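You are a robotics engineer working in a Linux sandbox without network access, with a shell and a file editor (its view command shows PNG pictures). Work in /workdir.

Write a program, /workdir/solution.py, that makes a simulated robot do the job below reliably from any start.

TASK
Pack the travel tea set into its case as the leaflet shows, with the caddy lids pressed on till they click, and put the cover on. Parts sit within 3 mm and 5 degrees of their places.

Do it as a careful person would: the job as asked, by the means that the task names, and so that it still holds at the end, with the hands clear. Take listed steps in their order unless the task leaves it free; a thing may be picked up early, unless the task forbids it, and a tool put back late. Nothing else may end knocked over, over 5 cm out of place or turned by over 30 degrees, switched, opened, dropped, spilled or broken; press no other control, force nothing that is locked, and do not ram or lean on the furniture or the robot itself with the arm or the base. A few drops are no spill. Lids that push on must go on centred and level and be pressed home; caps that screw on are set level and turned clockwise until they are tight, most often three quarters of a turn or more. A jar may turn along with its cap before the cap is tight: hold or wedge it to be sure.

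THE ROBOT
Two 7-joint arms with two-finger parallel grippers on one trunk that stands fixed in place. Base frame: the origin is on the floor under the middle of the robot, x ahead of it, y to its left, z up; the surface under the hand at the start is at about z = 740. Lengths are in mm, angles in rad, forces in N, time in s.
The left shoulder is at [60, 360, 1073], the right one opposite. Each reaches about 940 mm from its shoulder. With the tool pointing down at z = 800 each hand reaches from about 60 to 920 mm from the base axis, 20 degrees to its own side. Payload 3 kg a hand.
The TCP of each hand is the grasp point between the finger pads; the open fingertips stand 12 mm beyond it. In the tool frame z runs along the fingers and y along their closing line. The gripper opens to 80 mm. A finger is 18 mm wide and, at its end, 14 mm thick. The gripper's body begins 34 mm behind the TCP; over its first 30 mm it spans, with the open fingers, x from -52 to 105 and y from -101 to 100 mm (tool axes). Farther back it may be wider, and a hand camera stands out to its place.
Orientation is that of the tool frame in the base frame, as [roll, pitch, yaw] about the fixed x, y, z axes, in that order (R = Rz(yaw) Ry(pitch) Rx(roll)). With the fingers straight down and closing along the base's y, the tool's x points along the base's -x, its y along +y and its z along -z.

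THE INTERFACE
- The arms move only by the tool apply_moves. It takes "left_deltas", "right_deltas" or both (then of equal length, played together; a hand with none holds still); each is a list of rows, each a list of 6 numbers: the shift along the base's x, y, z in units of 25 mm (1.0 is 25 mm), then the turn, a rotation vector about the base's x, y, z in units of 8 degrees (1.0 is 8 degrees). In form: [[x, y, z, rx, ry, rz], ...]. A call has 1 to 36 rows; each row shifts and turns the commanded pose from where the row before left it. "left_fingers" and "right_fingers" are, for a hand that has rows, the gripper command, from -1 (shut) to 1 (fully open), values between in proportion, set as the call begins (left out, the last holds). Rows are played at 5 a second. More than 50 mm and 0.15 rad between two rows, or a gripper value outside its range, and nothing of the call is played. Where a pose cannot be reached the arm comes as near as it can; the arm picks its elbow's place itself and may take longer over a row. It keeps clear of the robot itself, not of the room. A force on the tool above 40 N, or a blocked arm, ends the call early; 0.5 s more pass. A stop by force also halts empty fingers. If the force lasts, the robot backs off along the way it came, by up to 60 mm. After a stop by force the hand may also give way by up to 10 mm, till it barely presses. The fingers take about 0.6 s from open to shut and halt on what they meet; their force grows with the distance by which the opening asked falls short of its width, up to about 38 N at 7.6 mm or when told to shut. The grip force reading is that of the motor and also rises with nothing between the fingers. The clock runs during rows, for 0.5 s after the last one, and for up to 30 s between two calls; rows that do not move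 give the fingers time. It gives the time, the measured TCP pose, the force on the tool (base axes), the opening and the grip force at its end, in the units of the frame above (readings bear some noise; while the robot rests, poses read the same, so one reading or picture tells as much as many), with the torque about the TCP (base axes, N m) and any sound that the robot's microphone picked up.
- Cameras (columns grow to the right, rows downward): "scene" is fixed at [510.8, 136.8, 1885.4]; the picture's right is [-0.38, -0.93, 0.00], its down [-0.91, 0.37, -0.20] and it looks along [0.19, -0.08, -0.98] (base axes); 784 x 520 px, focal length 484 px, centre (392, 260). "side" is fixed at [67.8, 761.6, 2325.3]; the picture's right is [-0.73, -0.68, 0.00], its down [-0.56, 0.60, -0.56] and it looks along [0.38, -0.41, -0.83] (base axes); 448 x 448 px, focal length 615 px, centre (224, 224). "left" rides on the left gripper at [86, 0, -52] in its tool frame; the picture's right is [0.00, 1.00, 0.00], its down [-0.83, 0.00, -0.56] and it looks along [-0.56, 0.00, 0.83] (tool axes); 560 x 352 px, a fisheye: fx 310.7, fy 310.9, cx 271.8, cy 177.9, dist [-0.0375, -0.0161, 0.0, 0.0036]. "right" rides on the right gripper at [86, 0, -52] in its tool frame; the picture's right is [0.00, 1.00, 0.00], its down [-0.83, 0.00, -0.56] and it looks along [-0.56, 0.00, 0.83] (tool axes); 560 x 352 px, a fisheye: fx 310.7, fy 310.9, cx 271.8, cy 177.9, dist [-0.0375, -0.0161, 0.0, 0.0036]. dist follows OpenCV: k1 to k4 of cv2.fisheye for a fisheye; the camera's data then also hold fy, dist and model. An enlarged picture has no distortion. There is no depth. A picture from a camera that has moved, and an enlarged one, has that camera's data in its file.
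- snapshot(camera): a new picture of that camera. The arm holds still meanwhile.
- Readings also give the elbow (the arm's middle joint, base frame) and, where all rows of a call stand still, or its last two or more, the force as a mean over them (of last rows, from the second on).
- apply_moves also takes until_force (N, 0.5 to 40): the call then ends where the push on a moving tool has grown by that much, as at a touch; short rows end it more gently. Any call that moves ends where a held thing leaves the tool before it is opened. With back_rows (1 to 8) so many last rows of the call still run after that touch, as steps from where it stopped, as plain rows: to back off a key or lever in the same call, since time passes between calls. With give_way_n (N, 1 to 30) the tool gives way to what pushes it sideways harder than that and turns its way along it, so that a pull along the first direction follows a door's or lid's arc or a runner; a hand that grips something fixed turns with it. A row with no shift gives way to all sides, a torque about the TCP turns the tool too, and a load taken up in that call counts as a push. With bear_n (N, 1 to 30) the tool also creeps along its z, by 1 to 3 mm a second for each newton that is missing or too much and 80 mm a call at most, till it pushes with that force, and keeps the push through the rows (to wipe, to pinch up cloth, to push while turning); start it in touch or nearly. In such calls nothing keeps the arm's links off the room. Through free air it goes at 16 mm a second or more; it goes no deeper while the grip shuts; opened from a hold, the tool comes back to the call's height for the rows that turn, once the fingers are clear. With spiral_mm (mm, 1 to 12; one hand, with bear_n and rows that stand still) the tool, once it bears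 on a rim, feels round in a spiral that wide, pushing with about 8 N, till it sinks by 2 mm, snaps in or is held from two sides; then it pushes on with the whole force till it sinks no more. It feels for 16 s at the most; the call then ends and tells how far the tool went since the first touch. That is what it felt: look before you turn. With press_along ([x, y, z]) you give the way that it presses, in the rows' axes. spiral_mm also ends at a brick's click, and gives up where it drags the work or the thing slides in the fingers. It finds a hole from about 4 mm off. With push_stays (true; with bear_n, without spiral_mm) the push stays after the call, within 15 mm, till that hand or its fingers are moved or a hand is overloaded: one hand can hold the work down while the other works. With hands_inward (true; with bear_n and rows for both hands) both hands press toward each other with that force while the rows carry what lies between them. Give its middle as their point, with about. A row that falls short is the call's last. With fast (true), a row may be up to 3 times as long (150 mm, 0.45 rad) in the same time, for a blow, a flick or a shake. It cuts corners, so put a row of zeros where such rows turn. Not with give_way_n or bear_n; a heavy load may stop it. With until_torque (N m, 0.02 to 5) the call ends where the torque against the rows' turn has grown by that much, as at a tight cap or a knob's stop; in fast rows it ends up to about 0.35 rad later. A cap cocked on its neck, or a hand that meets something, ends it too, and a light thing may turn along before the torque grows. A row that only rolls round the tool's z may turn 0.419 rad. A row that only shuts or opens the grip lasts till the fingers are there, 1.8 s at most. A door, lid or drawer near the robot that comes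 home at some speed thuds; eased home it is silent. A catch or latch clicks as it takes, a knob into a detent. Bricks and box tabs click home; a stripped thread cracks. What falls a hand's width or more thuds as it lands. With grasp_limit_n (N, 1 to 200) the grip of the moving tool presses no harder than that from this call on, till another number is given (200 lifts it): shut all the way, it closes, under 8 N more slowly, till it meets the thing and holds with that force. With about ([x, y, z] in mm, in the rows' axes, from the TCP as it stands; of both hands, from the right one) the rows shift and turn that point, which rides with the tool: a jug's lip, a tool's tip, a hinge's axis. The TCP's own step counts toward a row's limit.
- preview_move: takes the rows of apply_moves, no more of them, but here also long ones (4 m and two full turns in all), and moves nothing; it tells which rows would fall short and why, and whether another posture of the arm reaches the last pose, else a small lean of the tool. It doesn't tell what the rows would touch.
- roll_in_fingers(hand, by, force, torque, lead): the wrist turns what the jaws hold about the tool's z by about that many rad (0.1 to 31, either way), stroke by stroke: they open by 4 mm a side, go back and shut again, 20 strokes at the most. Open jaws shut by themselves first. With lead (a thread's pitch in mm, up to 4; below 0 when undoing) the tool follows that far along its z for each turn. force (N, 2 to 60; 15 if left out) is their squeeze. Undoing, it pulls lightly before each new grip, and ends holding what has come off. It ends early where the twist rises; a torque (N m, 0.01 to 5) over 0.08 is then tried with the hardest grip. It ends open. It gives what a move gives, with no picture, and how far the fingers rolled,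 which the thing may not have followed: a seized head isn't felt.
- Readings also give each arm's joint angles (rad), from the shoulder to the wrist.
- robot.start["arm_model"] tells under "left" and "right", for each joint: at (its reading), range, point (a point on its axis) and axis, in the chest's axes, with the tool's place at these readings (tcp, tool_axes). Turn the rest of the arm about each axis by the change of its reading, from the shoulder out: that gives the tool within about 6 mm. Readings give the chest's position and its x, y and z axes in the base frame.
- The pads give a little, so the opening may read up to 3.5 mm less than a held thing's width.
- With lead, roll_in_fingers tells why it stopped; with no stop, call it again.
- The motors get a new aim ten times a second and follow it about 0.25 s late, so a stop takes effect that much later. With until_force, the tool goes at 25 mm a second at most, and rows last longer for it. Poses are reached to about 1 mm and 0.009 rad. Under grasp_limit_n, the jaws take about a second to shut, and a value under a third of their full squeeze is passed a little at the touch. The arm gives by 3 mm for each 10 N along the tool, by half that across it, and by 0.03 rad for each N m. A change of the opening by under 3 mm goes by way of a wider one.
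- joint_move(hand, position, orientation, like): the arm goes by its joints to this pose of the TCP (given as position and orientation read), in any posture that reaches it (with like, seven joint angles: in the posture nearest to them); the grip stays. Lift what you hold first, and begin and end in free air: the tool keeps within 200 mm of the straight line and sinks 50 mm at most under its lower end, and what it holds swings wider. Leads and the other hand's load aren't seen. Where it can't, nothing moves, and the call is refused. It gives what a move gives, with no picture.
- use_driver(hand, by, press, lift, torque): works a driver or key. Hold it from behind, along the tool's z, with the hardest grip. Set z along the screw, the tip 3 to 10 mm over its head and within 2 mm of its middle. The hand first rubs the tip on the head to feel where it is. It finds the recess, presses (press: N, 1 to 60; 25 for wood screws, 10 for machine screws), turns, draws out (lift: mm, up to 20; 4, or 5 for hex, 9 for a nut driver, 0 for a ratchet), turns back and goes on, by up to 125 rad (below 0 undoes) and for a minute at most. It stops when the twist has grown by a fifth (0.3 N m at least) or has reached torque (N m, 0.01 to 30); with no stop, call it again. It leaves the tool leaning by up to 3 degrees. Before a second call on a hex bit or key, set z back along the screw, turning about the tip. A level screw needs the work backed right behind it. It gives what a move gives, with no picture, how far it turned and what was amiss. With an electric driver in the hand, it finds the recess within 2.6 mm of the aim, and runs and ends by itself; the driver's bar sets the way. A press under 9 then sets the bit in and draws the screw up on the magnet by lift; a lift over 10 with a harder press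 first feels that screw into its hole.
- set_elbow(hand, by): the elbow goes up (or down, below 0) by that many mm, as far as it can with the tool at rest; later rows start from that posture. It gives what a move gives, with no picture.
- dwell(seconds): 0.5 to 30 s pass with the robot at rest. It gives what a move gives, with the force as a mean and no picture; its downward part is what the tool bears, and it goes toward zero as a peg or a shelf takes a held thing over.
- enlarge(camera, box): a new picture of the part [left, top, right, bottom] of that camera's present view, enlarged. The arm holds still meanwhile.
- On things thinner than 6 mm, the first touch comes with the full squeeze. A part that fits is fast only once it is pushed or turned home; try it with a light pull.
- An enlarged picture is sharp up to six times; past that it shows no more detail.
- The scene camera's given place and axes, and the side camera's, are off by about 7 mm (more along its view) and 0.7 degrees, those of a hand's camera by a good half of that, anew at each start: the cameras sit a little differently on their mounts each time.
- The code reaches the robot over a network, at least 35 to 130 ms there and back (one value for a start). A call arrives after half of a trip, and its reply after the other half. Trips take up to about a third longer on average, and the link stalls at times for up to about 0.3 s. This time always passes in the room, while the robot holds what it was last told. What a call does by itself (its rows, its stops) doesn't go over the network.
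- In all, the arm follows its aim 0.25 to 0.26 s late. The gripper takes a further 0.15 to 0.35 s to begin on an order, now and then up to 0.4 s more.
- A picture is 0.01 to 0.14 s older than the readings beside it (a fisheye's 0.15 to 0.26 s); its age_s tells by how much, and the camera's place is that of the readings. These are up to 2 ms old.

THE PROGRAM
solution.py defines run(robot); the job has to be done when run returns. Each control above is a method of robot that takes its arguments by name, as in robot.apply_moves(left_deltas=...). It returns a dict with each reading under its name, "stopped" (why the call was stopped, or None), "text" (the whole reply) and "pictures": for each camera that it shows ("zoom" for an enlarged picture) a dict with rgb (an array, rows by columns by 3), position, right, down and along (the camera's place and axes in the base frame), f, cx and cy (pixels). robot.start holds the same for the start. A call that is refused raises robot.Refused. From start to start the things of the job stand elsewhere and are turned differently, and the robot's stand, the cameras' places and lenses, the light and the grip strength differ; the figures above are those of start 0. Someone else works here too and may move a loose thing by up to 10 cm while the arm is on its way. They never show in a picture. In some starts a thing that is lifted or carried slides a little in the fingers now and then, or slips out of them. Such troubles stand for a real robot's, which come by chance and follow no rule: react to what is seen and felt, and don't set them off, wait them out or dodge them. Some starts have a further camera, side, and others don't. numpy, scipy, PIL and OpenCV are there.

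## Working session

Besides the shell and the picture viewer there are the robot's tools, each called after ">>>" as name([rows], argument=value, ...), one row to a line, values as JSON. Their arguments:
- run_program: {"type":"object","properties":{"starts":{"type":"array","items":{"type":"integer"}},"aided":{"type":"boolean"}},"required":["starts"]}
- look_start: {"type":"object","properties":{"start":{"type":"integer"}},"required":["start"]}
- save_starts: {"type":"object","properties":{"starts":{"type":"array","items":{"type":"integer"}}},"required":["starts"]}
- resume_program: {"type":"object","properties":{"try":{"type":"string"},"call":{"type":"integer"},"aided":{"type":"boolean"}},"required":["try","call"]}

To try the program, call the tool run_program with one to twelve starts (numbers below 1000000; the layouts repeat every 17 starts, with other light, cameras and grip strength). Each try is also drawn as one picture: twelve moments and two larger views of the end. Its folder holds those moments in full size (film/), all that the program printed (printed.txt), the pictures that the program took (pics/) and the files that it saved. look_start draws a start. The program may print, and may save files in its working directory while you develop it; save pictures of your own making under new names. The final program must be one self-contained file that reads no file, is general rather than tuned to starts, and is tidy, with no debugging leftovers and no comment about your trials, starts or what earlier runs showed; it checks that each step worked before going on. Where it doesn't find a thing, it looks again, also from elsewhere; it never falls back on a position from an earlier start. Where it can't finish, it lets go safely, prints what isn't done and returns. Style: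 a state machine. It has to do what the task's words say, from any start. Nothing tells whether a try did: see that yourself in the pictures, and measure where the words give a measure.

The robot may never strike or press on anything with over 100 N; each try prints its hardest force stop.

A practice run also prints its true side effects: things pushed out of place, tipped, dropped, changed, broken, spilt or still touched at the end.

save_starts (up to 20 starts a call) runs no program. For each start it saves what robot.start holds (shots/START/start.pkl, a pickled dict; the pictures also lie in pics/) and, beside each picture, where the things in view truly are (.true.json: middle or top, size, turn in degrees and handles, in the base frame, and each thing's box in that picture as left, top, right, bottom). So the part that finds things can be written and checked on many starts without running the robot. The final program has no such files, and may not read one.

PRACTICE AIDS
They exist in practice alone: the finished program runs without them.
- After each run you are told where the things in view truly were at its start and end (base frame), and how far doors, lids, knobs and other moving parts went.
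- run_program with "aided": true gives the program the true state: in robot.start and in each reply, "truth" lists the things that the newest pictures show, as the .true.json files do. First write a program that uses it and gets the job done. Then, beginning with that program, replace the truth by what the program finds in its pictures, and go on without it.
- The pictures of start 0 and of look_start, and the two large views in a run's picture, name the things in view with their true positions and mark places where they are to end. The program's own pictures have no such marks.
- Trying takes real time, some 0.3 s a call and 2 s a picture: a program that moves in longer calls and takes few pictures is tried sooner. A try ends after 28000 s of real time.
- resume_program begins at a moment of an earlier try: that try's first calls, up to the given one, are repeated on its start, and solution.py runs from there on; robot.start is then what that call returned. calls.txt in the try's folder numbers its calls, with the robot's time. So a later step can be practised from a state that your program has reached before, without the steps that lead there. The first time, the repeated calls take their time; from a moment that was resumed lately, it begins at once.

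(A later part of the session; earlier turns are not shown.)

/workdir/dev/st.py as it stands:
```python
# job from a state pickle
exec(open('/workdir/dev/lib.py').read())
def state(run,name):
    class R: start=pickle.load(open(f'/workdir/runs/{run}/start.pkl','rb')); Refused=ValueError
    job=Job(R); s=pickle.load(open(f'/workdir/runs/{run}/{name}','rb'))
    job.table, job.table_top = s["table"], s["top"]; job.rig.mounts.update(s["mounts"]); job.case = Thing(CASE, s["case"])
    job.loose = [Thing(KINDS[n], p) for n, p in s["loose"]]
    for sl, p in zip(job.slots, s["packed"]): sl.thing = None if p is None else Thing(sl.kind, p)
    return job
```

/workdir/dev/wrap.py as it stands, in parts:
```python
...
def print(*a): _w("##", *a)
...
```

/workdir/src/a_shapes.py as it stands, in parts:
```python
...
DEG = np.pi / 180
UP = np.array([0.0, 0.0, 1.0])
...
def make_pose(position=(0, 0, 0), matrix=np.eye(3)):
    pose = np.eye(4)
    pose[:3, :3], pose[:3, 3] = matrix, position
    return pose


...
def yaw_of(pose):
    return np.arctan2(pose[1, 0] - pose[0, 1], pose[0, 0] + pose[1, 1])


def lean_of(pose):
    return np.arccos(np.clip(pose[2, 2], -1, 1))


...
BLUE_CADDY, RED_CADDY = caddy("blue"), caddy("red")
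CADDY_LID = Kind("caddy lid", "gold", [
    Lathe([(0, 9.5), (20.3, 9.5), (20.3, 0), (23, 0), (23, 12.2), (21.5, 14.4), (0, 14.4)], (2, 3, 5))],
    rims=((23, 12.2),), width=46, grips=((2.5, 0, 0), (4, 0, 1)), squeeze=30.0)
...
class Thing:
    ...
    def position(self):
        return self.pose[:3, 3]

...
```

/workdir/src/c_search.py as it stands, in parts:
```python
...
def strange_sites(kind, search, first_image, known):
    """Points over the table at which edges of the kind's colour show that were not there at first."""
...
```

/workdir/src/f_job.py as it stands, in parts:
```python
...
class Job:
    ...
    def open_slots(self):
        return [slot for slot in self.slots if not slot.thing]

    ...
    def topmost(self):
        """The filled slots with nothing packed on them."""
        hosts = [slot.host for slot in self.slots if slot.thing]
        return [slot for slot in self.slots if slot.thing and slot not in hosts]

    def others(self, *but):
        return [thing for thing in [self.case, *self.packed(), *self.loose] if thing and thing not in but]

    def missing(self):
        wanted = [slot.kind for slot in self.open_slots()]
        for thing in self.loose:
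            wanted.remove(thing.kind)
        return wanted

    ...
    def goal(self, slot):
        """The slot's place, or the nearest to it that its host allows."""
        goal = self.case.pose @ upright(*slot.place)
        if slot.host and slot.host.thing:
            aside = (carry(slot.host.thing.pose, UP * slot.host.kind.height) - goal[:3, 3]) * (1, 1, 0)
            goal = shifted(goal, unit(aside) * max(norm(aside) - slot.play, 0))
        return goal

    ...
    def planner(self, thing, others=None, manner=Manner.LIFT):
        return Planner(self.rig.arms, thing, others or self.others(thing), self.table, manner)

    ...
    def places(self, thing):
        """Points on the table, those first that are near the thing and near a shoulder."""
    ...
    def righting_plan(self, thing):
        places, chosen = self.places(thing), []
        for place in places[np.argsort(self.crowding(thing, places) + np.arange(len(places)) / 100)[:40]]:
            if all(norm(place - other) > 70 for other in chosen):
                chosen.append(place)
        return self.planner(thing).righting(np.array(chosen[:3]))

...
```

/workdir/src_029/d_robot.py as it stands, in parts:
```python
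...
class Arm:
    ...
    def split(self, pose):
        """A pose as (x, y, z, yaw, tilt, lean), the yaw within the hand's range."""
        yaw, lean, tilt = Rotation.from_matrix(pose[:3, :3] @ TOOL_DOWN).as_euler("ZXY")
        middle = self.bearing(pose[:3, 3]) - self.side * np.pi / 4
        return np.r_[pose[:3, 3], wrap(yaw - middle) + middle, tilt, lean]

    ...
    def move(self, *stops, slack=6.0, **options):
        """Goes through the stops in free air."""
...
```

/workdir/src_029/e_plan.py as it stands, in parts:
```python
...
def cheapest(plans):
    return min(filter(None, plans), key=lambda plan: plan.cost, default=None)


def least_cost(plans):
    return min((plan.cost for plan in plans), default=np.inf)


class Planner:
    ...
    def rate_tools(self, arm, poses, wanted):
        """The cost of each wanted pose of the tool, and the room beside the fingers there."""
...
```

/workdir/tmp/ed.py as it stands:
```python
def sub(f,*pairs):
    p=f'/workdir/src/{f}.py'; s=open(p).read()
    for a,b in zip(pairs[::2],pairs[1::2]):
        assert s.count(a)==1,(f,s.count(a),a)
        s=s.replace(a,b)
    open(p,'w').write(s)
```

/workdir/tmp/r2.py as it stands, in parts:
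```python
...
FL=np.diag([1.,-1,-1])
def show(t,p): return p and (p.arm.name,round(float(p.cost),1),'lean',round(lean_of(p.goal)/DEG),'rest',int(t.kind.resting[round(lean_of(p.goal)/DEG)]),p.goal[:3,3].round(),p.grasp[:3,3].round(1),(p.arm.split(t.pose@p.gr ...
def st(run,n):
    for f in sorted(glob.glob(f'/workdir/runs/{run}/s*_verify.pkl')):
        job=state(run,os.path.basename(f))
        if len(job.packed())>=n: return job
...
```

```bash
cd /workdir/tmp && python - <<'E'
from ed import sub
sub("e_plan", "(poses[..., 2, 2] < -0.45)", "(poses[..., 2, 2] < -0.39)",
'''        kind, plans = self.thing.kind, []
        yaws, tilts =''', '''        kind, plans, places = self.thing.kind, [], np.vstack([places, places + UP * 10])
        yaws, tilts =''',
'''                costs += self.rate_tools(arm, goals @ grasp, costs < least_cost(plans))[0]
''', '''                costs += (places[:, 2:] - self.table) / 2
                costs += self.rate_tools(arm, goals @ grasp, costs < least_cost(plans))[0]
''',
'''it is set on its edge at one of the places, and settles.

        If it will still lie then, its top shall point to the shoulder, for the next move.''',
'''it is set on its edge at one of the places, and settles.

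        Where the hand needs the room, it is let go a little over the table. If it will still lie then, its top shall
        point to the shoulder, for the next move.''')
sub("a_shapes", '''UP = np.array([0.0, 0.0, 1.0])
''', '''UP = np.array([0.0, 0.0, 1.0])
UPSIDE_DOWN = np.diag([1.0, -1.0, -1.0])
''')
sub("c_search", "np.diag([1.0, -1.0, -1.0])", "UPSIDE_DOWN")
sub("f_job", '''    def righting_plan(self, thing):
        places''', '''    def righting_plan(self, thing):
        """A move toward standing a thing up. The hand can tilt enough to turn a flat lid over only on a caddy's top."""
        if thing.kind is CADDY_LID and lean_of(thing.pose) > 150 * DEG and thing.position[2] < self.table + 80:
            tins = [slot.thing for slot in self.topmost() if slot.kind in (BLUE_CADDY, RED_CADDY)]
            perches = [make_pose(tin.position + UP * (tin.kind.height + thing.kind.height), UPSIDE_DOWN) for tin in tins]
            return cheapest(map(self.planner(thing).direct, perches))
        places''',
'''        for kind in self.missing():
            for site in strange_sites(kind, self.search, self.first_image, self.others()):
''', '''        for kind in self.missing():
            own_place = self.goal(next(slot for slot in self.open_slots() if slot.kind is kind))[:3, 3] + UP * 30
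            for site in strange_sites(kind, self.search, self.first_image, self.others()) + [own_place]:
''')
E
cd /workdir; cat > tmp/r3.py <<'E'
exec(open('/workdir/tmp/r2.py').read().split("for run in")[0])
for run in ['029_start122','029_start123','029_start124','029_start125','029_start127','029_start129','029_start130','029_start131','029_start132']:
    job=st(run,9); print(run,job.case.position.round(),round(yaw_of(job.case.pose)/DEG))
    lid=next(t for t in job.loose if t.kind is CADDY_LID); job.loose.remove(lid)
    t=Thing(CADDY_LID,make_pose(lid.position+UP*14.4,FL)); job.loose.append(t); p=job.righting_plan(t); job.loose.remove(t); print('    table',show(t,p))
    for s in job.slots[7:9]:
        t=Thing(CADDY_LID,make_pose(s.thing.position+UP*(59+14.4),FL)); job.loose.append(t); t0=time.time(); p=job.righting_plan(t); job.loose.remove(t)
        print('   ',s.name,show(t,p),round(time.time()-t0,1))
E
python tmp/r3.py 2>&1 | sed 's/array//g' | cut -c1-190
```

```text
029_start122 [766. -67. 740.] -96
    table ('right', 0.7, 'lean', 180, 'rest', 180, ([ 706., -163.,  832.]), ([ 0.2, -0.1, -3. ]), ([30.,  5.,  0.]), ([45.,  5.,  0.]))
    blue caddy ('right', 16.8, 'lean', 55, 'rest', 0, ([ 660., -404.,  769.]), ([ 0. ,  2.7, -1.3]), ([ 90., -65.,   0.]), ([90., 60., -0.])) 1.0
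    red caddy ('right', 16.8, 'lean', 55, 'rest', 0, ([ 660., -404.,  769.]), ([-0.4,  2.7, -1.3]), ([ 82., -65.,   0.]), ([90., 60., -0.])) 0.8
029_start123 [785. -56. 740.] -86
    table ('right', 0.7, 'lean', 180, 'rest', 180, ([ 743., -161.,  832.]), ([ 0.2, -0.1, -3. ]), ([30.,  5.,  0.]), ([45.,  5.,  0.]))
    blue caddy ('right', 17.6, 'lean', 55, 'rest', 0, ([ 685., -441.,  769.]), ([ 1. ,  2.5, -1.3]), ([113., -65.,   0.]), ([-90.,  60.,   0.])) 0.8
    red caddy ('right', 17.3, 'lean', 55, 'rest', 0, ([ 685., -441.,  769.]), ([-0.4,  2.7, -1.3]), ([ 82., -65.,   0.]), ([-90.,  60.,  -0.])) 0.6
029_start124 [771. -59. 740.] -82
    table ('right', 0.7, 'lean', 180, 'rest', 180, ([ 736., -167.,  832.]), ([ 0.2, -0.1, -3. ]), ([30.,  5.,  0.]), ([45.,  5.,  0.]))
    blue caddy ('right', 16.8, 'lean', 55, 'rest', 0, ([ 685., -404.,  769.]), ([ 0. ,  2.7, -1.3]), ([ 90., -65.,   0.]), ([90., 60., -0.])) 0.9
    red caddy ('right', 35.5, 'lean', 83, 'rest', 91, ([ 691., -406.,  763.]), ([-0.3,  2.4, -1.7]), ([ 82., -55.,   0.]), ([30., 42.,  0.])) 0.7
029_start125 [751. -69. 740.] -94
    table ('right', 0.7, 'lean', 180, 'rest', 180, ([ 694., -168.,  832.]), ([ 0.2, -0.2, -3. ]), ([38.,  5.,  0.]), ([45.,  5.,  0.]))
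    blue caddy ('right', 17.2, 'lean', 55, 'rest', 0, ([ 735., -466.,  769.]), ([ 0. ,  2.7, -1.3]), ([ 90., -65.,   0.]), ([-90.,  60.,  -0.])) 0.9
    red caddy ('right', 17.9, 'lean', 55, 'rest', 0, ([ 735., -466.,  769.]), ([-0.7,  2.6, -1.3]), ([ 75., -65.,   0.]), ([-90.,  60.,  -0.])) 0.8
029_start127 [715. -61. 740.] -86
    table ('right', 0.7, 'lean', 180, 'rest', 180, ([ 772., -159.,  832.]), ([ 0.2, -0.2, -3. ]), ([38.,  5.,  0.]), ([52.,  5.,  0.]))
    blue caddy ('left', 17.4, 'lean', 55, 'rest', 0, ([635., 259., 769.]), ([-2.5,  1. , -1.3]), ([ 22., -65.,  -0.]), ([-90.,  60.,  -0.])) 1.0
    red caddy ('right', 17.3, 'lean', 55, 'rest', 0, ([ 685., -416.,  769.]), ([-0.4,  2.7, -1.3]), ([ 82., -65.,   0.]), ([-90.,  60.,  -0.])) 0.8
029_start129 [785. -75. 740.] -93
    table ('right', 0.7, 'lean', 180, 'rest', 180, ([ 731., -174.,  832.]), ([ 0.2, -0.2, -3. ]), ([38.,  5.,  0.]), ([45.,  5.,  0.]))
    blue caddy ('left', 20.1, 'lean', 55, 'rest', 0, ([685., 259., 769.]), ([-2.7,  0. , -1.3]), ([ -0., -65.,   0.]), ([-90.,  60.,  -0.])) 0.8
    red caddy ('right', 42.0, 'lean', 87, 'rest', 91, ([678., 190., 763.]), ([-0.3,  2.1, -2.1]), ([ 82., -45.,   0.]), ([180.,  48.,   0.])) 0.7
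029_start130 [763. -65. 740.] -91
    table ('right', 0.7, 'lean', 180, 'rest', 180, ([ 712., -167.,  832.]), ([ 0.2, -0.1, -3. ]), ([30.,  5.,  0.]), ([52.,  5.,  0.]))
    blue caddy ('right', 16.7, 'lean', 55, 'rest', 0, ([ 638., -380.,  769.]), ([ 0. ,  2.7, -1.3]), ([ 90., -65.,   0.]), ([60., 60., -0.])) 0.9
    red caddy ('right', 16.8, 'lean', 55, 'rest', 0, ([ 660., -404.,  769.]), ([-0.4,  2.7, -1.3]), ([ 83., -65.,   0.]), ([90., 60., -0.])) 0.7
029_start131 [758. -60. 740.] -94
    table ('right', 0.7, 'lean', 180, 'rest', 180, ([ 702., -159.,  832.]), ([ 0.2, -0.2, -3. ]), ([38.,  5.,  0.]), ([45.,  5.,  0.]))
    blue caddy ('left', 17.9, 'lean', 55, 'rest', 0, ([663., 360., 769.]), ([-2.5,  1. , -1.3]), ([ 22., -65.,  -0.]), ([-60.,  60.,   0.])) 0.9
    red caddy ('right', 20.4, 'lean', 55, 'rest', 0, ([654., 215., 769.]), ([-0.7,  2.6, -1.3]), ([ 75., -65.,   0.]), ([180.,  60.,   0.])) 0.7
029_start132 [723. -63. 740.] -82
    table ('right', 0.7, 'lean', 180, 'rest', 180, ([ 687., -171.,  832.]), ([ 0.2, -0.1, -3. ]), ([30.,  5.,  0.]), ([52.,  5.,  0.]))
    blue caddy ('right', 17.2, 'lean', 55, 'rest', 0, ([ 685., -441.,  769.]), ([ 0. ,  2.7, -1.3]), ([ 90., -65.,   0.]), ([-90.,  60.,  -0.])) 1.0
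    red caddy ('right', 17.2, 'lean', 55, 'rest', 0, ([ 685., -441.,  769.]), ([-0.4,  2.7, -1.3]), ([ 82., -65.,   0.]), ([-90.,  60.,  -0.])) 0.7
```

```bash
cd /workdir && ls && cat mk.sh && wc -l src/*.py && awk 'length>120{print FILENAME": "FNR": "length}' src/*.py
```

```text
__pycache__
dev
mk.sh
pics
runs
shots
solution.py
src
src_018
src_021
src_024
src_025
src_028
src_029
start0
tmp
#!/bin/bash
cd /workdir; cat src/*.py ${1:+dev/$1.py} ${2:+dev/$2.py} > solution.py; python -m py_compile solution.py && wc -l solution.py
   471 src/a_shapes.py
   308 src/b_vision.py
   243 src/c_search.py
   260 src/d_robot.py
   257 src/e_plan.py
   763 src/f_job.py
  2302 total
src/f_job.py: 269: 121
```

```bash
cd /workdir && sed -n 1,420p src/f_job.py
```

```text
# ---------------------------------------------------------------- the job

TABLE = 740.0       # about; it is measured by touch
FINGERTIP = np.array([0.0, 0.0, 12.0])
TOLERANCE = (3.0, 5 * DEG)
NESTING = 9.0       # a cup stands so much higher than the one that it sits in
EASY_REACH = 855.0  # from a shoulder, along the table
PATIENCE = 16       # so many plans and troubles in a row, with nothing packed in between, end the job
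TIME_LIMIT = 3000.0     # s


@dataclass(eq=False)
class Slot:
    """A place in the case, as the leaflet shows it."""
    step: int
    name: str
    kind: Kind
    place: tuple            # x, y and z in the case's frame
    host: "Slot" = None     # the slot whose thing it rests on
    play: float = 0.0       # how far off its host's middle it may be set
    thing: Thing = None     # what has been packed there
    corrections: int = 0    # how often it was set anew


def leaflet_slots():
    """The places in the order in which they are filled."""
    def pocket(step, name, kind, key):
        return Slot(step, name, kind, (*POCKETS[key][:2], POCKET_FLOOR))

    def on(step, name, kind, host, height, play=0.0):
        return Slot(step, name, kind, tuple(np.add(host.place, UP * height)), host, play)

    cups = [pocket(3, f"lower cup {i}", CUP, f"cup {i}") for i in (1, 2, 3)]
    blue, red = pocket(5, "blue caddy", BLUE_CADDY, "blue"), pocket(5, "red caddy", RED_CADDY, "red")
    pitcher, teapot = pocket(7, "pitcher", PITCHER, "pitcher"), pocket(7, "teapot", TEAPOT, "teapot")
    infuser = on(8, "infuser", INFUSER, teapot, 15.5, 0.7)
    return [Slot(2, "scoop", SCOOP, (np.mean(SCOOP_SLOT[:2]), np.mean(SCOOP_SLOT[2:]), SLOT_FLOOR)), *cups,
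            *(on(4, f"upper cup {i}", CUP, cup, NESTING, 1.0) for i, cup in enumerate(cups, 1)), blue, red,
            *(on(6, f"lid of the {tin.name}", CADDY_LID, tin, 50.0) for tin in (blue, red)), pitcher, teapot,
            on(8, "strainer", STRAINER, pitcher, 40.0, 0.6), infuser,
            on(9, "teapot lid", TEAPOT_LID, infuser, 37.5, 0.7), Slot(10, "cover", COVER, (0, 0, CASE_RIM))]


class State(Enum):
    CALIBRATE = auto()
    SURVEY = auto()
    LOCATE = auto()
    CHOOSE = auto()
    APPROACH = auto()
    GRASP = auto()
    TUG = auto()
    DRAG = auto()
    PUSH = auto()
    CARRY = auto()
    SEAT = auto()
    RELEASE = auto()
    PRESS = auto()
    VERIFY = auto()
    INSPECT = auto()
    RECOVER = auto()
    PUT_BACK = auto()
    FINISH = auto()
    DONE = auto()


def surroundings(point, radius, height):
    return np.vstack([circle(*point[:2], point[2] + z, radius, radius / 3)[0] for z in (0, height)])


class Job:
    """The state machine. Each state is a method that returns the next state, or raises Trouble."""

    def __init__(self, robot):
        self.rig, self.slots, self.table = Rig(robot), leaflet_slots(), TABLE
        self.case, self.loose, self.newcomers = None, [], []
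        self.search = self.first_image = self.table_top = None
        self.slot = self.plan = self.held = None
        self.patience, self.clicked, self.inspected = PATIENCE, False, False

    def run(self, state=State.CALIBRATE):
        while state is not State.DONE:
            try:
                state = getattr(self, state.name.lower())()
            except (Trouble, self.rig.robot.Refused) as trouble:
                print(f"{state.name.lower()}: {trouble}")
                self.patience -= 1
                if state is State.FINISH:
                    state = State.DONE
                else:
                    state = State.FINISH if self.exhausted() else State.RECOVER
        left = [slot.name for slot in self.slots if not slot.thing or self.misfit(slot, slot.thing) > 1]
        print("Not done: " + ", ".join(left) if left else "The tea set is packed and the cover is on.")

    # ---- what is where

    @property
    def arm(self):
        return self.plan.arm

    @property
    def idle_arm(self):
        return next(arm for arm in self.rig.arms if arm is not self.arm)

    def exhausted(self):
        return self.patience < 0 or self.rig.readings["t"] > TIME_LIMIT

    def nearest_arm(self, point):
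        return min(self.rig.arms, key=lambda arm: norm(arm.shoulder - point))

    def open_slots(self):
        return [slot for slot in self.slots if not slot.thing]

    def packed(self):
        return [slot.thing for slot in self.slots if slot.thing]

    def topmost(self):
        """The filled slots with nothing packed on them."""
        hosts = [slot.host for slot in self.slots if slot.thing]
        return [slot for slot in self.slots if slot.thing and slot not in hosts]

    def others(self, *but):
        return [thing for thing in [self.case, *self.packed(), *self.loose] if thing and thing not in but]

    def missing(self):
        wanted = [slot.kind for slot in self.open_slots()]
        for thing in self.loose:
            wanted.remove(thing.kind)
        return wanted

    def is_holding(self):
        return bool(self.held) and self.arm.width > 5 and self.arm.reading("gripper_force") > 3

    def stands_on_table(self, thing):
        return lean_of(thing.pose) < 6 * DEG and thing.position[2] < self.table + 3

    def misfit(self, slot, thing):
        """How far the thing is from the slot's place, as a share of what is allowed."""
        miss = inverse(self.case.pose @ upright(*slot.place)) @ thing.pose
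        turn = abs(wrap(yaw_of(miss), thing.kind.period)) if thing.kind.period else 0.0
        return max(norm(miss[:3, 3]) / TOLERANCE[0], max(lean_of(miss), turn) / TOLERANCE[1])

    def goal(self, slot):
        """The slot's place, or the nearest to it that its host allows."""
        goal = self.case.pose @ upright(*slot.place)
        if slot.host and slot.host.thing:
            aside = (carry(slot.host.thing.pose, UP * slot.host.kind.height) - goal[:3, 3]) * (1, 1, 0)
            goal = shifted(goal, unit(aside) * max(norm(aside) - slot.play, 0))
        return goal

    def destination(self):
        """The held thing's goal, turned as planned."""
        if not self.slot:
            return self.plan.goal
        goal = self.goal(self.slot)
        spin = yaw_of(self.plan.goal) - yaw_of(goal)
        period = self.held.kind.period
        return goal @ upright(0, 0, 0, spin - wrap(spin, period) if period else spin)

    def place(self, thing, pose):
        """Notes a thing's new pose; the case takes its contents along."""
        if thing is self.case:
            for content in self.packed():
                content.pose = pose @ inverse(thing.pose) @ content.pose
        thing.pose = pose

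    def refit(self, thing, views, reach=4.0, give=np.inf, axes=np.eye(3)[:2]):
        """Fits a thing anew within reach of its known pose along two axes. Returns whether it is there.

        It keeps its height and its lean, unless the pictures put them off by more than give (mm or 1.5 degrees each).
        """
        others = self.others(thing)
        near, far = Thing(thing.kind, thing.pose), Thing(thing.kind, thing.pose)
        slide(far, views[0], others, reach, max(0.5, reach / 8), axes)
        best = near if fit_well(near, views, others) > fit_well(far, views, others) - 0.02 else far
        free = Thing(thing.kind, best.pose)
        if fit(free, views, others, FREE, (3.0, 2.0, 1.2, 0.7, 0.5)) < 0.42 and best.match < 0.42:
            return False
        change = difference(free.pose, best.pose)
        if max(abs(change[2]), norm(change[3:5]) / (1.5 * DEG)) > give and free.match > best.match + 0.03 * give:
            best = free
        self.place(thing, best.pose)
        thing.match = best.match
        return True

    def find_case_again(self, search):
        """Follows the case if it has been moved. Under a fallen cover it cannot be seen."""
        if self.refit(self.case, [search.view], 8.0):
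            return
        cover = self.missing() == [COVER] and find_cover(search)
        if cover and norm(cover.position - self.case.position) < 200:
            return
        for guess in search.guesses(CASE):
            turn = wrap(yaw_of(guess) - yaw_of(self.case.pose), np.pi)
            self.place(self.case, upright(*guess[:3, 3], yaw_of(self.case.pose) + turn))
            moved = Thing(CASE, self.case.pose)
            search.settle(moved, self.packed())
            self.place(self.case, moved.pose)
            if self.refit(self.case, [search.view]):
                return
        raise Trouble("the case is not in sight")

    # ---- plans

    def planner(self, thing, others=None, manner=Manner.LIFT):
        return Planner(self.rig.arms, thing, others or self.others(thing), self.table, manner)

    def detour(self, thing, spots, goal, later):
        """A move of the thing to one of the spots, from where the later planner takes it to the goal."""
        lift = self.planner(thing).by_way_of(spots, goal, later)
        if lift and lift.cost < 12 or not thing.kind.mouth or not self.stands_on_table(thing):
            return lift
        return cheapest([lift, self.planner(thing, manner=Manner.HOOK).by_way_of(spots, goal, later)])

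    def places(self, thing):
        """Points on the table, those first that are near the thing and near a shoulder."""
        def effort(spot):
            return norm(spot - thing.position) + min(norm(spot[:2] - arm.shoulder[:2]) for arm in self.rig.arms) / 2

        places = [spot for spot in workspace_grid(self.table, 25.0).reshape(-1, 3)
                  if cv2.pointPolygonTest(self.table_top, tuple(spot[:2]), True) > 0]
        return np.array(sorted(places, key=effort))

    def spots(self, thing):
        """Upright poses for the thing on the table."""
        turns = np.array([0, -25, 25, -50, 50] if thing.kind.period else [0]) * DEG
        return [upright(*place, yaw_of(thing.pose) + turn) for place in self.places(thing) for turn in turns]

    def crowding(self, thing, points):
        """A cost for having the thing's middle over the points: other things are near, or the shoulders far."""
        low = points * (1, 1, 0) + UP * (self.table + 12)
        gap = np.min([other.distance(low) for other in self.others(thing)], 0) - thing.kind.radius
        stretch = np.min([norm((low - arm.shoulder)[..., :2]) for arm in self.rig.arms], 0)
        return np.maximum(100 - gap, 0) ** 2 / 400 + np.maximum(stretch - 720, 0) / 30

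    def sets_anew(self, slot, thing):
        """Whether a thing sits near enough to the limit of its place to be taken up again; this is counted."""
        misfit = self.misfit(slot, thing)
        if misfit < (1.0 if thing.kind in (CADDY_LID, COVER) else 0.8) or slot.corrections >= 2:
            return False
        slot.corrections += 1
        return misfit > 1.3 or bool(self.planner(thing).direct(self.goal(slot)))

    def candidates(self, slot):
        goal = self.goal(slot)[:3, 3]
        return sorted((thing for thing in self.loose if thing.kind is slot.kind), key=lambda t: norm(t.position - goal))

    def early_plan(self):
        """A move of the teapot, if the tall caddies, once in the case, would bar the way to it."""
        slot = next(slot for slot in self.slots if slot.kind is TEAPOT)
        earlier = [s for s in self.slots[:self.slots.index(slot)] if not s.thing]
        if [s.kind for s in earlier[:2]] != [BLUE_CADDY, RED_CADDY]:
            return None
        teapot, goal = self.candidates(slot)[0], self.goal(slot)
        staying = [thing for thing in self.others(teapot) if thing not in self.loose
                   or all(thing.kind is not s.kind for s in earlier)]
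        later = self.planner(teapot, staying + [Thing(s.kind, self.goal(s)) for s in earlier])
        late = later.direct(goal) or later.by_way_of(self.spots(teapot), goal, later)
        if late and late.cost < 16:
            return None
        early = self.detour(teapot, self.spots(teapot), goal, later)
        return early if early and (not late or early.cost < late.cost - 2) else None

    def righting_plan(self, thing):
        """A move toward standing a thing up. The hand can tilt enough to turn a flat lid over only on a caddy's top."""
        if thing.kind is CADDY_LID and lean_of(thing.pose) > 150 * DEG and thing.position[2] < self.table + 80:
            tins = [slot.thing for slot in self.topmost() if slot.kind in (BLUE_CADDY, RED_CADDY)]
            perches = [make_pose(tin.position + UP * (tin.kind.height + thing.kind.height), UPSIDE_DOWN) for tin in tins]
            return cheapest(map(self.planner(thing).direct, perches))
        places, chosen = self.places(thing), []
        for place in places[np.argsort(self.crowding(thing, places) + np.arange(len(places)) / 100)[:40]]:
            if all(norm(place - other) > 70 for other in chosen):
                chosen.append(place)
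        return self.planner(thing).righting(np.array(chosen[:3]))

    def push_plan(self, thing):
        """A push into the open, for a thing on the table that the fingers cannot get round."""
        def crowding(point):
            return self.crowding(thing, point) + max(-cv2.pointPolygonTest(self.table_top, tuple(point[:2]), True), 0)

        on_table = thing.skin()[:, 2].min() < self.table + 3
        return self.planner(thing, manner=Manner.PUSH).push(crowding) if on_table else None

    def clearing_plan(self, thing):
        """A move that takes one of the thing's neighbours out of the way."""
        def distance(pose):
            return norm(pose[:3, 3] - thing.position)

        neighbours = [other for other in self.loose if other.kind is not COVER and 0 < distance(other.pose) < 150]
        for other in sorted(neighbours, key=lambda other: distance(other.pose)):
            goal = self.goal(next(slot for slot in self.open_slots() if slot.kind is other.kind))
            for far in (210, distance(other.pose) + 45):
                spots = [spot for spot in self.spots(other) if distance(spot) > far]
                plan = self.detour(other, spots, goal, self.planner(other))
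                if plan:
                    return plan
        return None

    def case_plan(self):
        """A tug on the case, if it stands so far out that a place in it is hard to reach."""
        slots = self.open_slots()
        places = np.array([slot.place for slot in slots])
        shoulders = np.array([self.nearest_arm(self.candidates(slot)[0].position).shoulder for slot in slots])

        def stretch(pose):
            return norm((carry(pose, places) - shoulders)[:, :2]).max()

        if stretch(self.case.pose) < EASY_REACH + 12 or any(slot.thing for slot in self.slots[1:4]):
            return None
        planner = self.planner(self.case, self.loose, Manner.TUG)
        steps = [np.array([x, y, 0, 0, 0, turn * DEG]) for x in range(-130, 1, 10) for y in range(-60, 61, 10)
                 for turn in (0, -6, 6, -12, 12)]
        goals = (nudged(self.case.pose, step) for step in sorted(steps, key=lambda s: norm(s[:2]) + 50 * abs(s[5])))
        plans = (planner.direct(goal) for goal in goals if stretch(goal) < EASY_REACH)
        return next(filter(None, plans), None)

    def drag_plan(self, cover):
        """A pull on the cover's top that brings its handle within reach."""
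        arm = self.nearest_arm(cover.position)
        inward = (arm.shoulder - cover.position) * (1, 1, 0)
        axes = tool_axes(arm.bearing(cover.position), -26 * DEG)
        tool = make_pose(cover.position + 74 * unit(inward) + UP * COVER_TOP - axes @ FINGERTIP, axes)
        if norm(inward) < 880 or not arm.reaches(tool):
            return None
        goal = shifted(cover.pose, inward - 850 * unit(inward))
        return Plan(arm, cover, goal, inverse(cover.pose) @ tool, 0.0, Manner.DRAG, 0.0)

    def best_move(self, pairs, due):
        """For pairs of a thing and a slot: the best plan, and its slot if it ends there."""
        thing, slot = pairs[0]
        options = [(self.planner(t).direct(self.goal(s)), s) for t, s in pairs if s in due and not t.toppled]
        plan, target = min((option for option in options if option[0]), key=lambda o: o[0].cost, default=(None, None))
        if plan and (plan.cost < 12 or thing.kind is COVER):
            return plan, target
        if thing.kind is COVER and self.stands_on_table(thing):
            detour = self.drag_plan(thing)
        else:
            detour = (self.righting_plan(thing) if thing.toppled
                      else self.detour(thing, self.spots(thing), self.goal(slot), self.planner(thing)))
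            if not (plan or detour):
                detour = self.push_plan(thing) or self.clearing_plan(thing)
        if not (plan or detour):
            raise Trouble(f"no way to take the {slot.name}")
        return (detour, None) if cheapest([plan, detour]) is detour else (plan, target)

    # ---- moves and looks

    def travel(self, arm, target, opening=None):
        """Up, across and down to the target, high enough for the hand and what it holds."""
        arm.leave_home()
        held = self.held if self.plan and arm is self.arm else None
        relief = Relief(self.others(held), self.table)
        points = hand_points(arm.width if held else FULL_OPENING)
        if held:
            points = np.vstack([points, carry(inverse(self.plan.grasp), held.kind.skin)])
        stops, path = arm.way(arm.pose, target, bool(held) and held.kind is COVER)
        level = (path[:, 2, 3] + relief.rise(path, points, 16)).max() + 12
        stops = [shifted(stop, UP * max(level - stop[2, 3], 0)) for stop in stops]
        arm.move(*stops, target, opening=opening, stride=32.0 if held else 46.0, rest=2)

    def park(self, but=None):
        for arm in self.rig.arms:
            if arm is not but or arm.twisted:
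                arm.park()

    def come_down(self):
        """Lowers the fingers to their planned place at the thing."""
        arm, thing = self.arm, self.plan.thing
        pick = thing.pose @ self.plan.grasp
        above = self.over(thing, pick, 16)
        arm.move(above)
        arm.trim(above, tolerance=0.8, tries=2)
        if arm.play([pick], 8.0, until_force=7.0):
            raise Trouble(f"the fingers met something beside the {thing.kind.name}")
        arm.trim(pick, tolerance=0.8, tries=2)

    def let_go(self):
        """Frees the fingers and draws them straight up."""
        arm, thing = self.arm, self.plan.thing
        width = arm.width + 0.6 if self.is_holding() else self.plan.opening - thing.kind.spread
        arm.grip(0.0 if self.plan.manner is Manner.HOOK else max(width, thing.kind.width) + thing.kind.spread)
        self.held = None
        rise = self.over(thing, arm.pose, 45)[2, 3] - arm.pose[2, 3]
        arm.move(shifted(arm.pose, UP * max(rise, 10)), stride=20.0, rest=2)

    def over(self, thing, pose, clearance):
        """The tool pose raised until the TCP stands that far over the thing's top."""
        return shifted(pose, UP * (thing.skin()[:, 2].max() + clearance - pose[2, 3]))

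    def raised(self, goal, margin, clearance):
        """The tool pose at which the held thing hangs that far over all that is within the margin of its goal."""
        rise = Relief(self.others(self.held), self.table).rise(goal, self.held.kind.skin, margin)
        return shifted(goal, UP * (rise + clearance)) @ self.plan.grasp

    def look_around(self, point, radius, height):
        return self.rig.look(self.arm.name, surroundings(point, radius, height))

    def look_at(self, thing, margin):
        skin = thing.skin()
        foot = np.r_[thing.middle[:2], skin[:, 2].min()]
        return self.look_around(foot, norm(skin[:, :2] - foot[:2]).max() + margin, np.ptp(skin[:, 2]))

    def watch(self, point):
        """A view from the idle hand of a place on the table, and of the cover over it."""
        foot = np.r_[point[:2], self.table]
        arm, middle = self.idle_arm, foot + UP * 50
        viewpoint = arm.viewpoint(middle, 420.0, tool_axes(-arm.side * 45 * DEG, -15 * DEG))
        if viewpoint is not None and not arm.is_near(viewpoint, 30):
            arm.swing(viewpoint, rest=2)
        return self.rig.look(arm.name, surroundings(foot, 175.0, 170.0))

    def views_of_case(self, arm, case, stands):
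        """Pictures of the case; a stand is the hand's turn, tilt and lean, its aim aside and its distance."""
        views = []
        for turn, tilt, lean, aside, distance in stands:
            axes = tool_axes(arm.bearing(case.position) - arm.side * turn * DEG, tilt * DEG, lean * DEG)
            pose = arm.viewpoint(case.position + UP * CASE_TOP + aside * axes[:, 1] * (1, 1, 0), distance, axes)
            if pose is not None:
                arm.swing(pose, rest=2)
```

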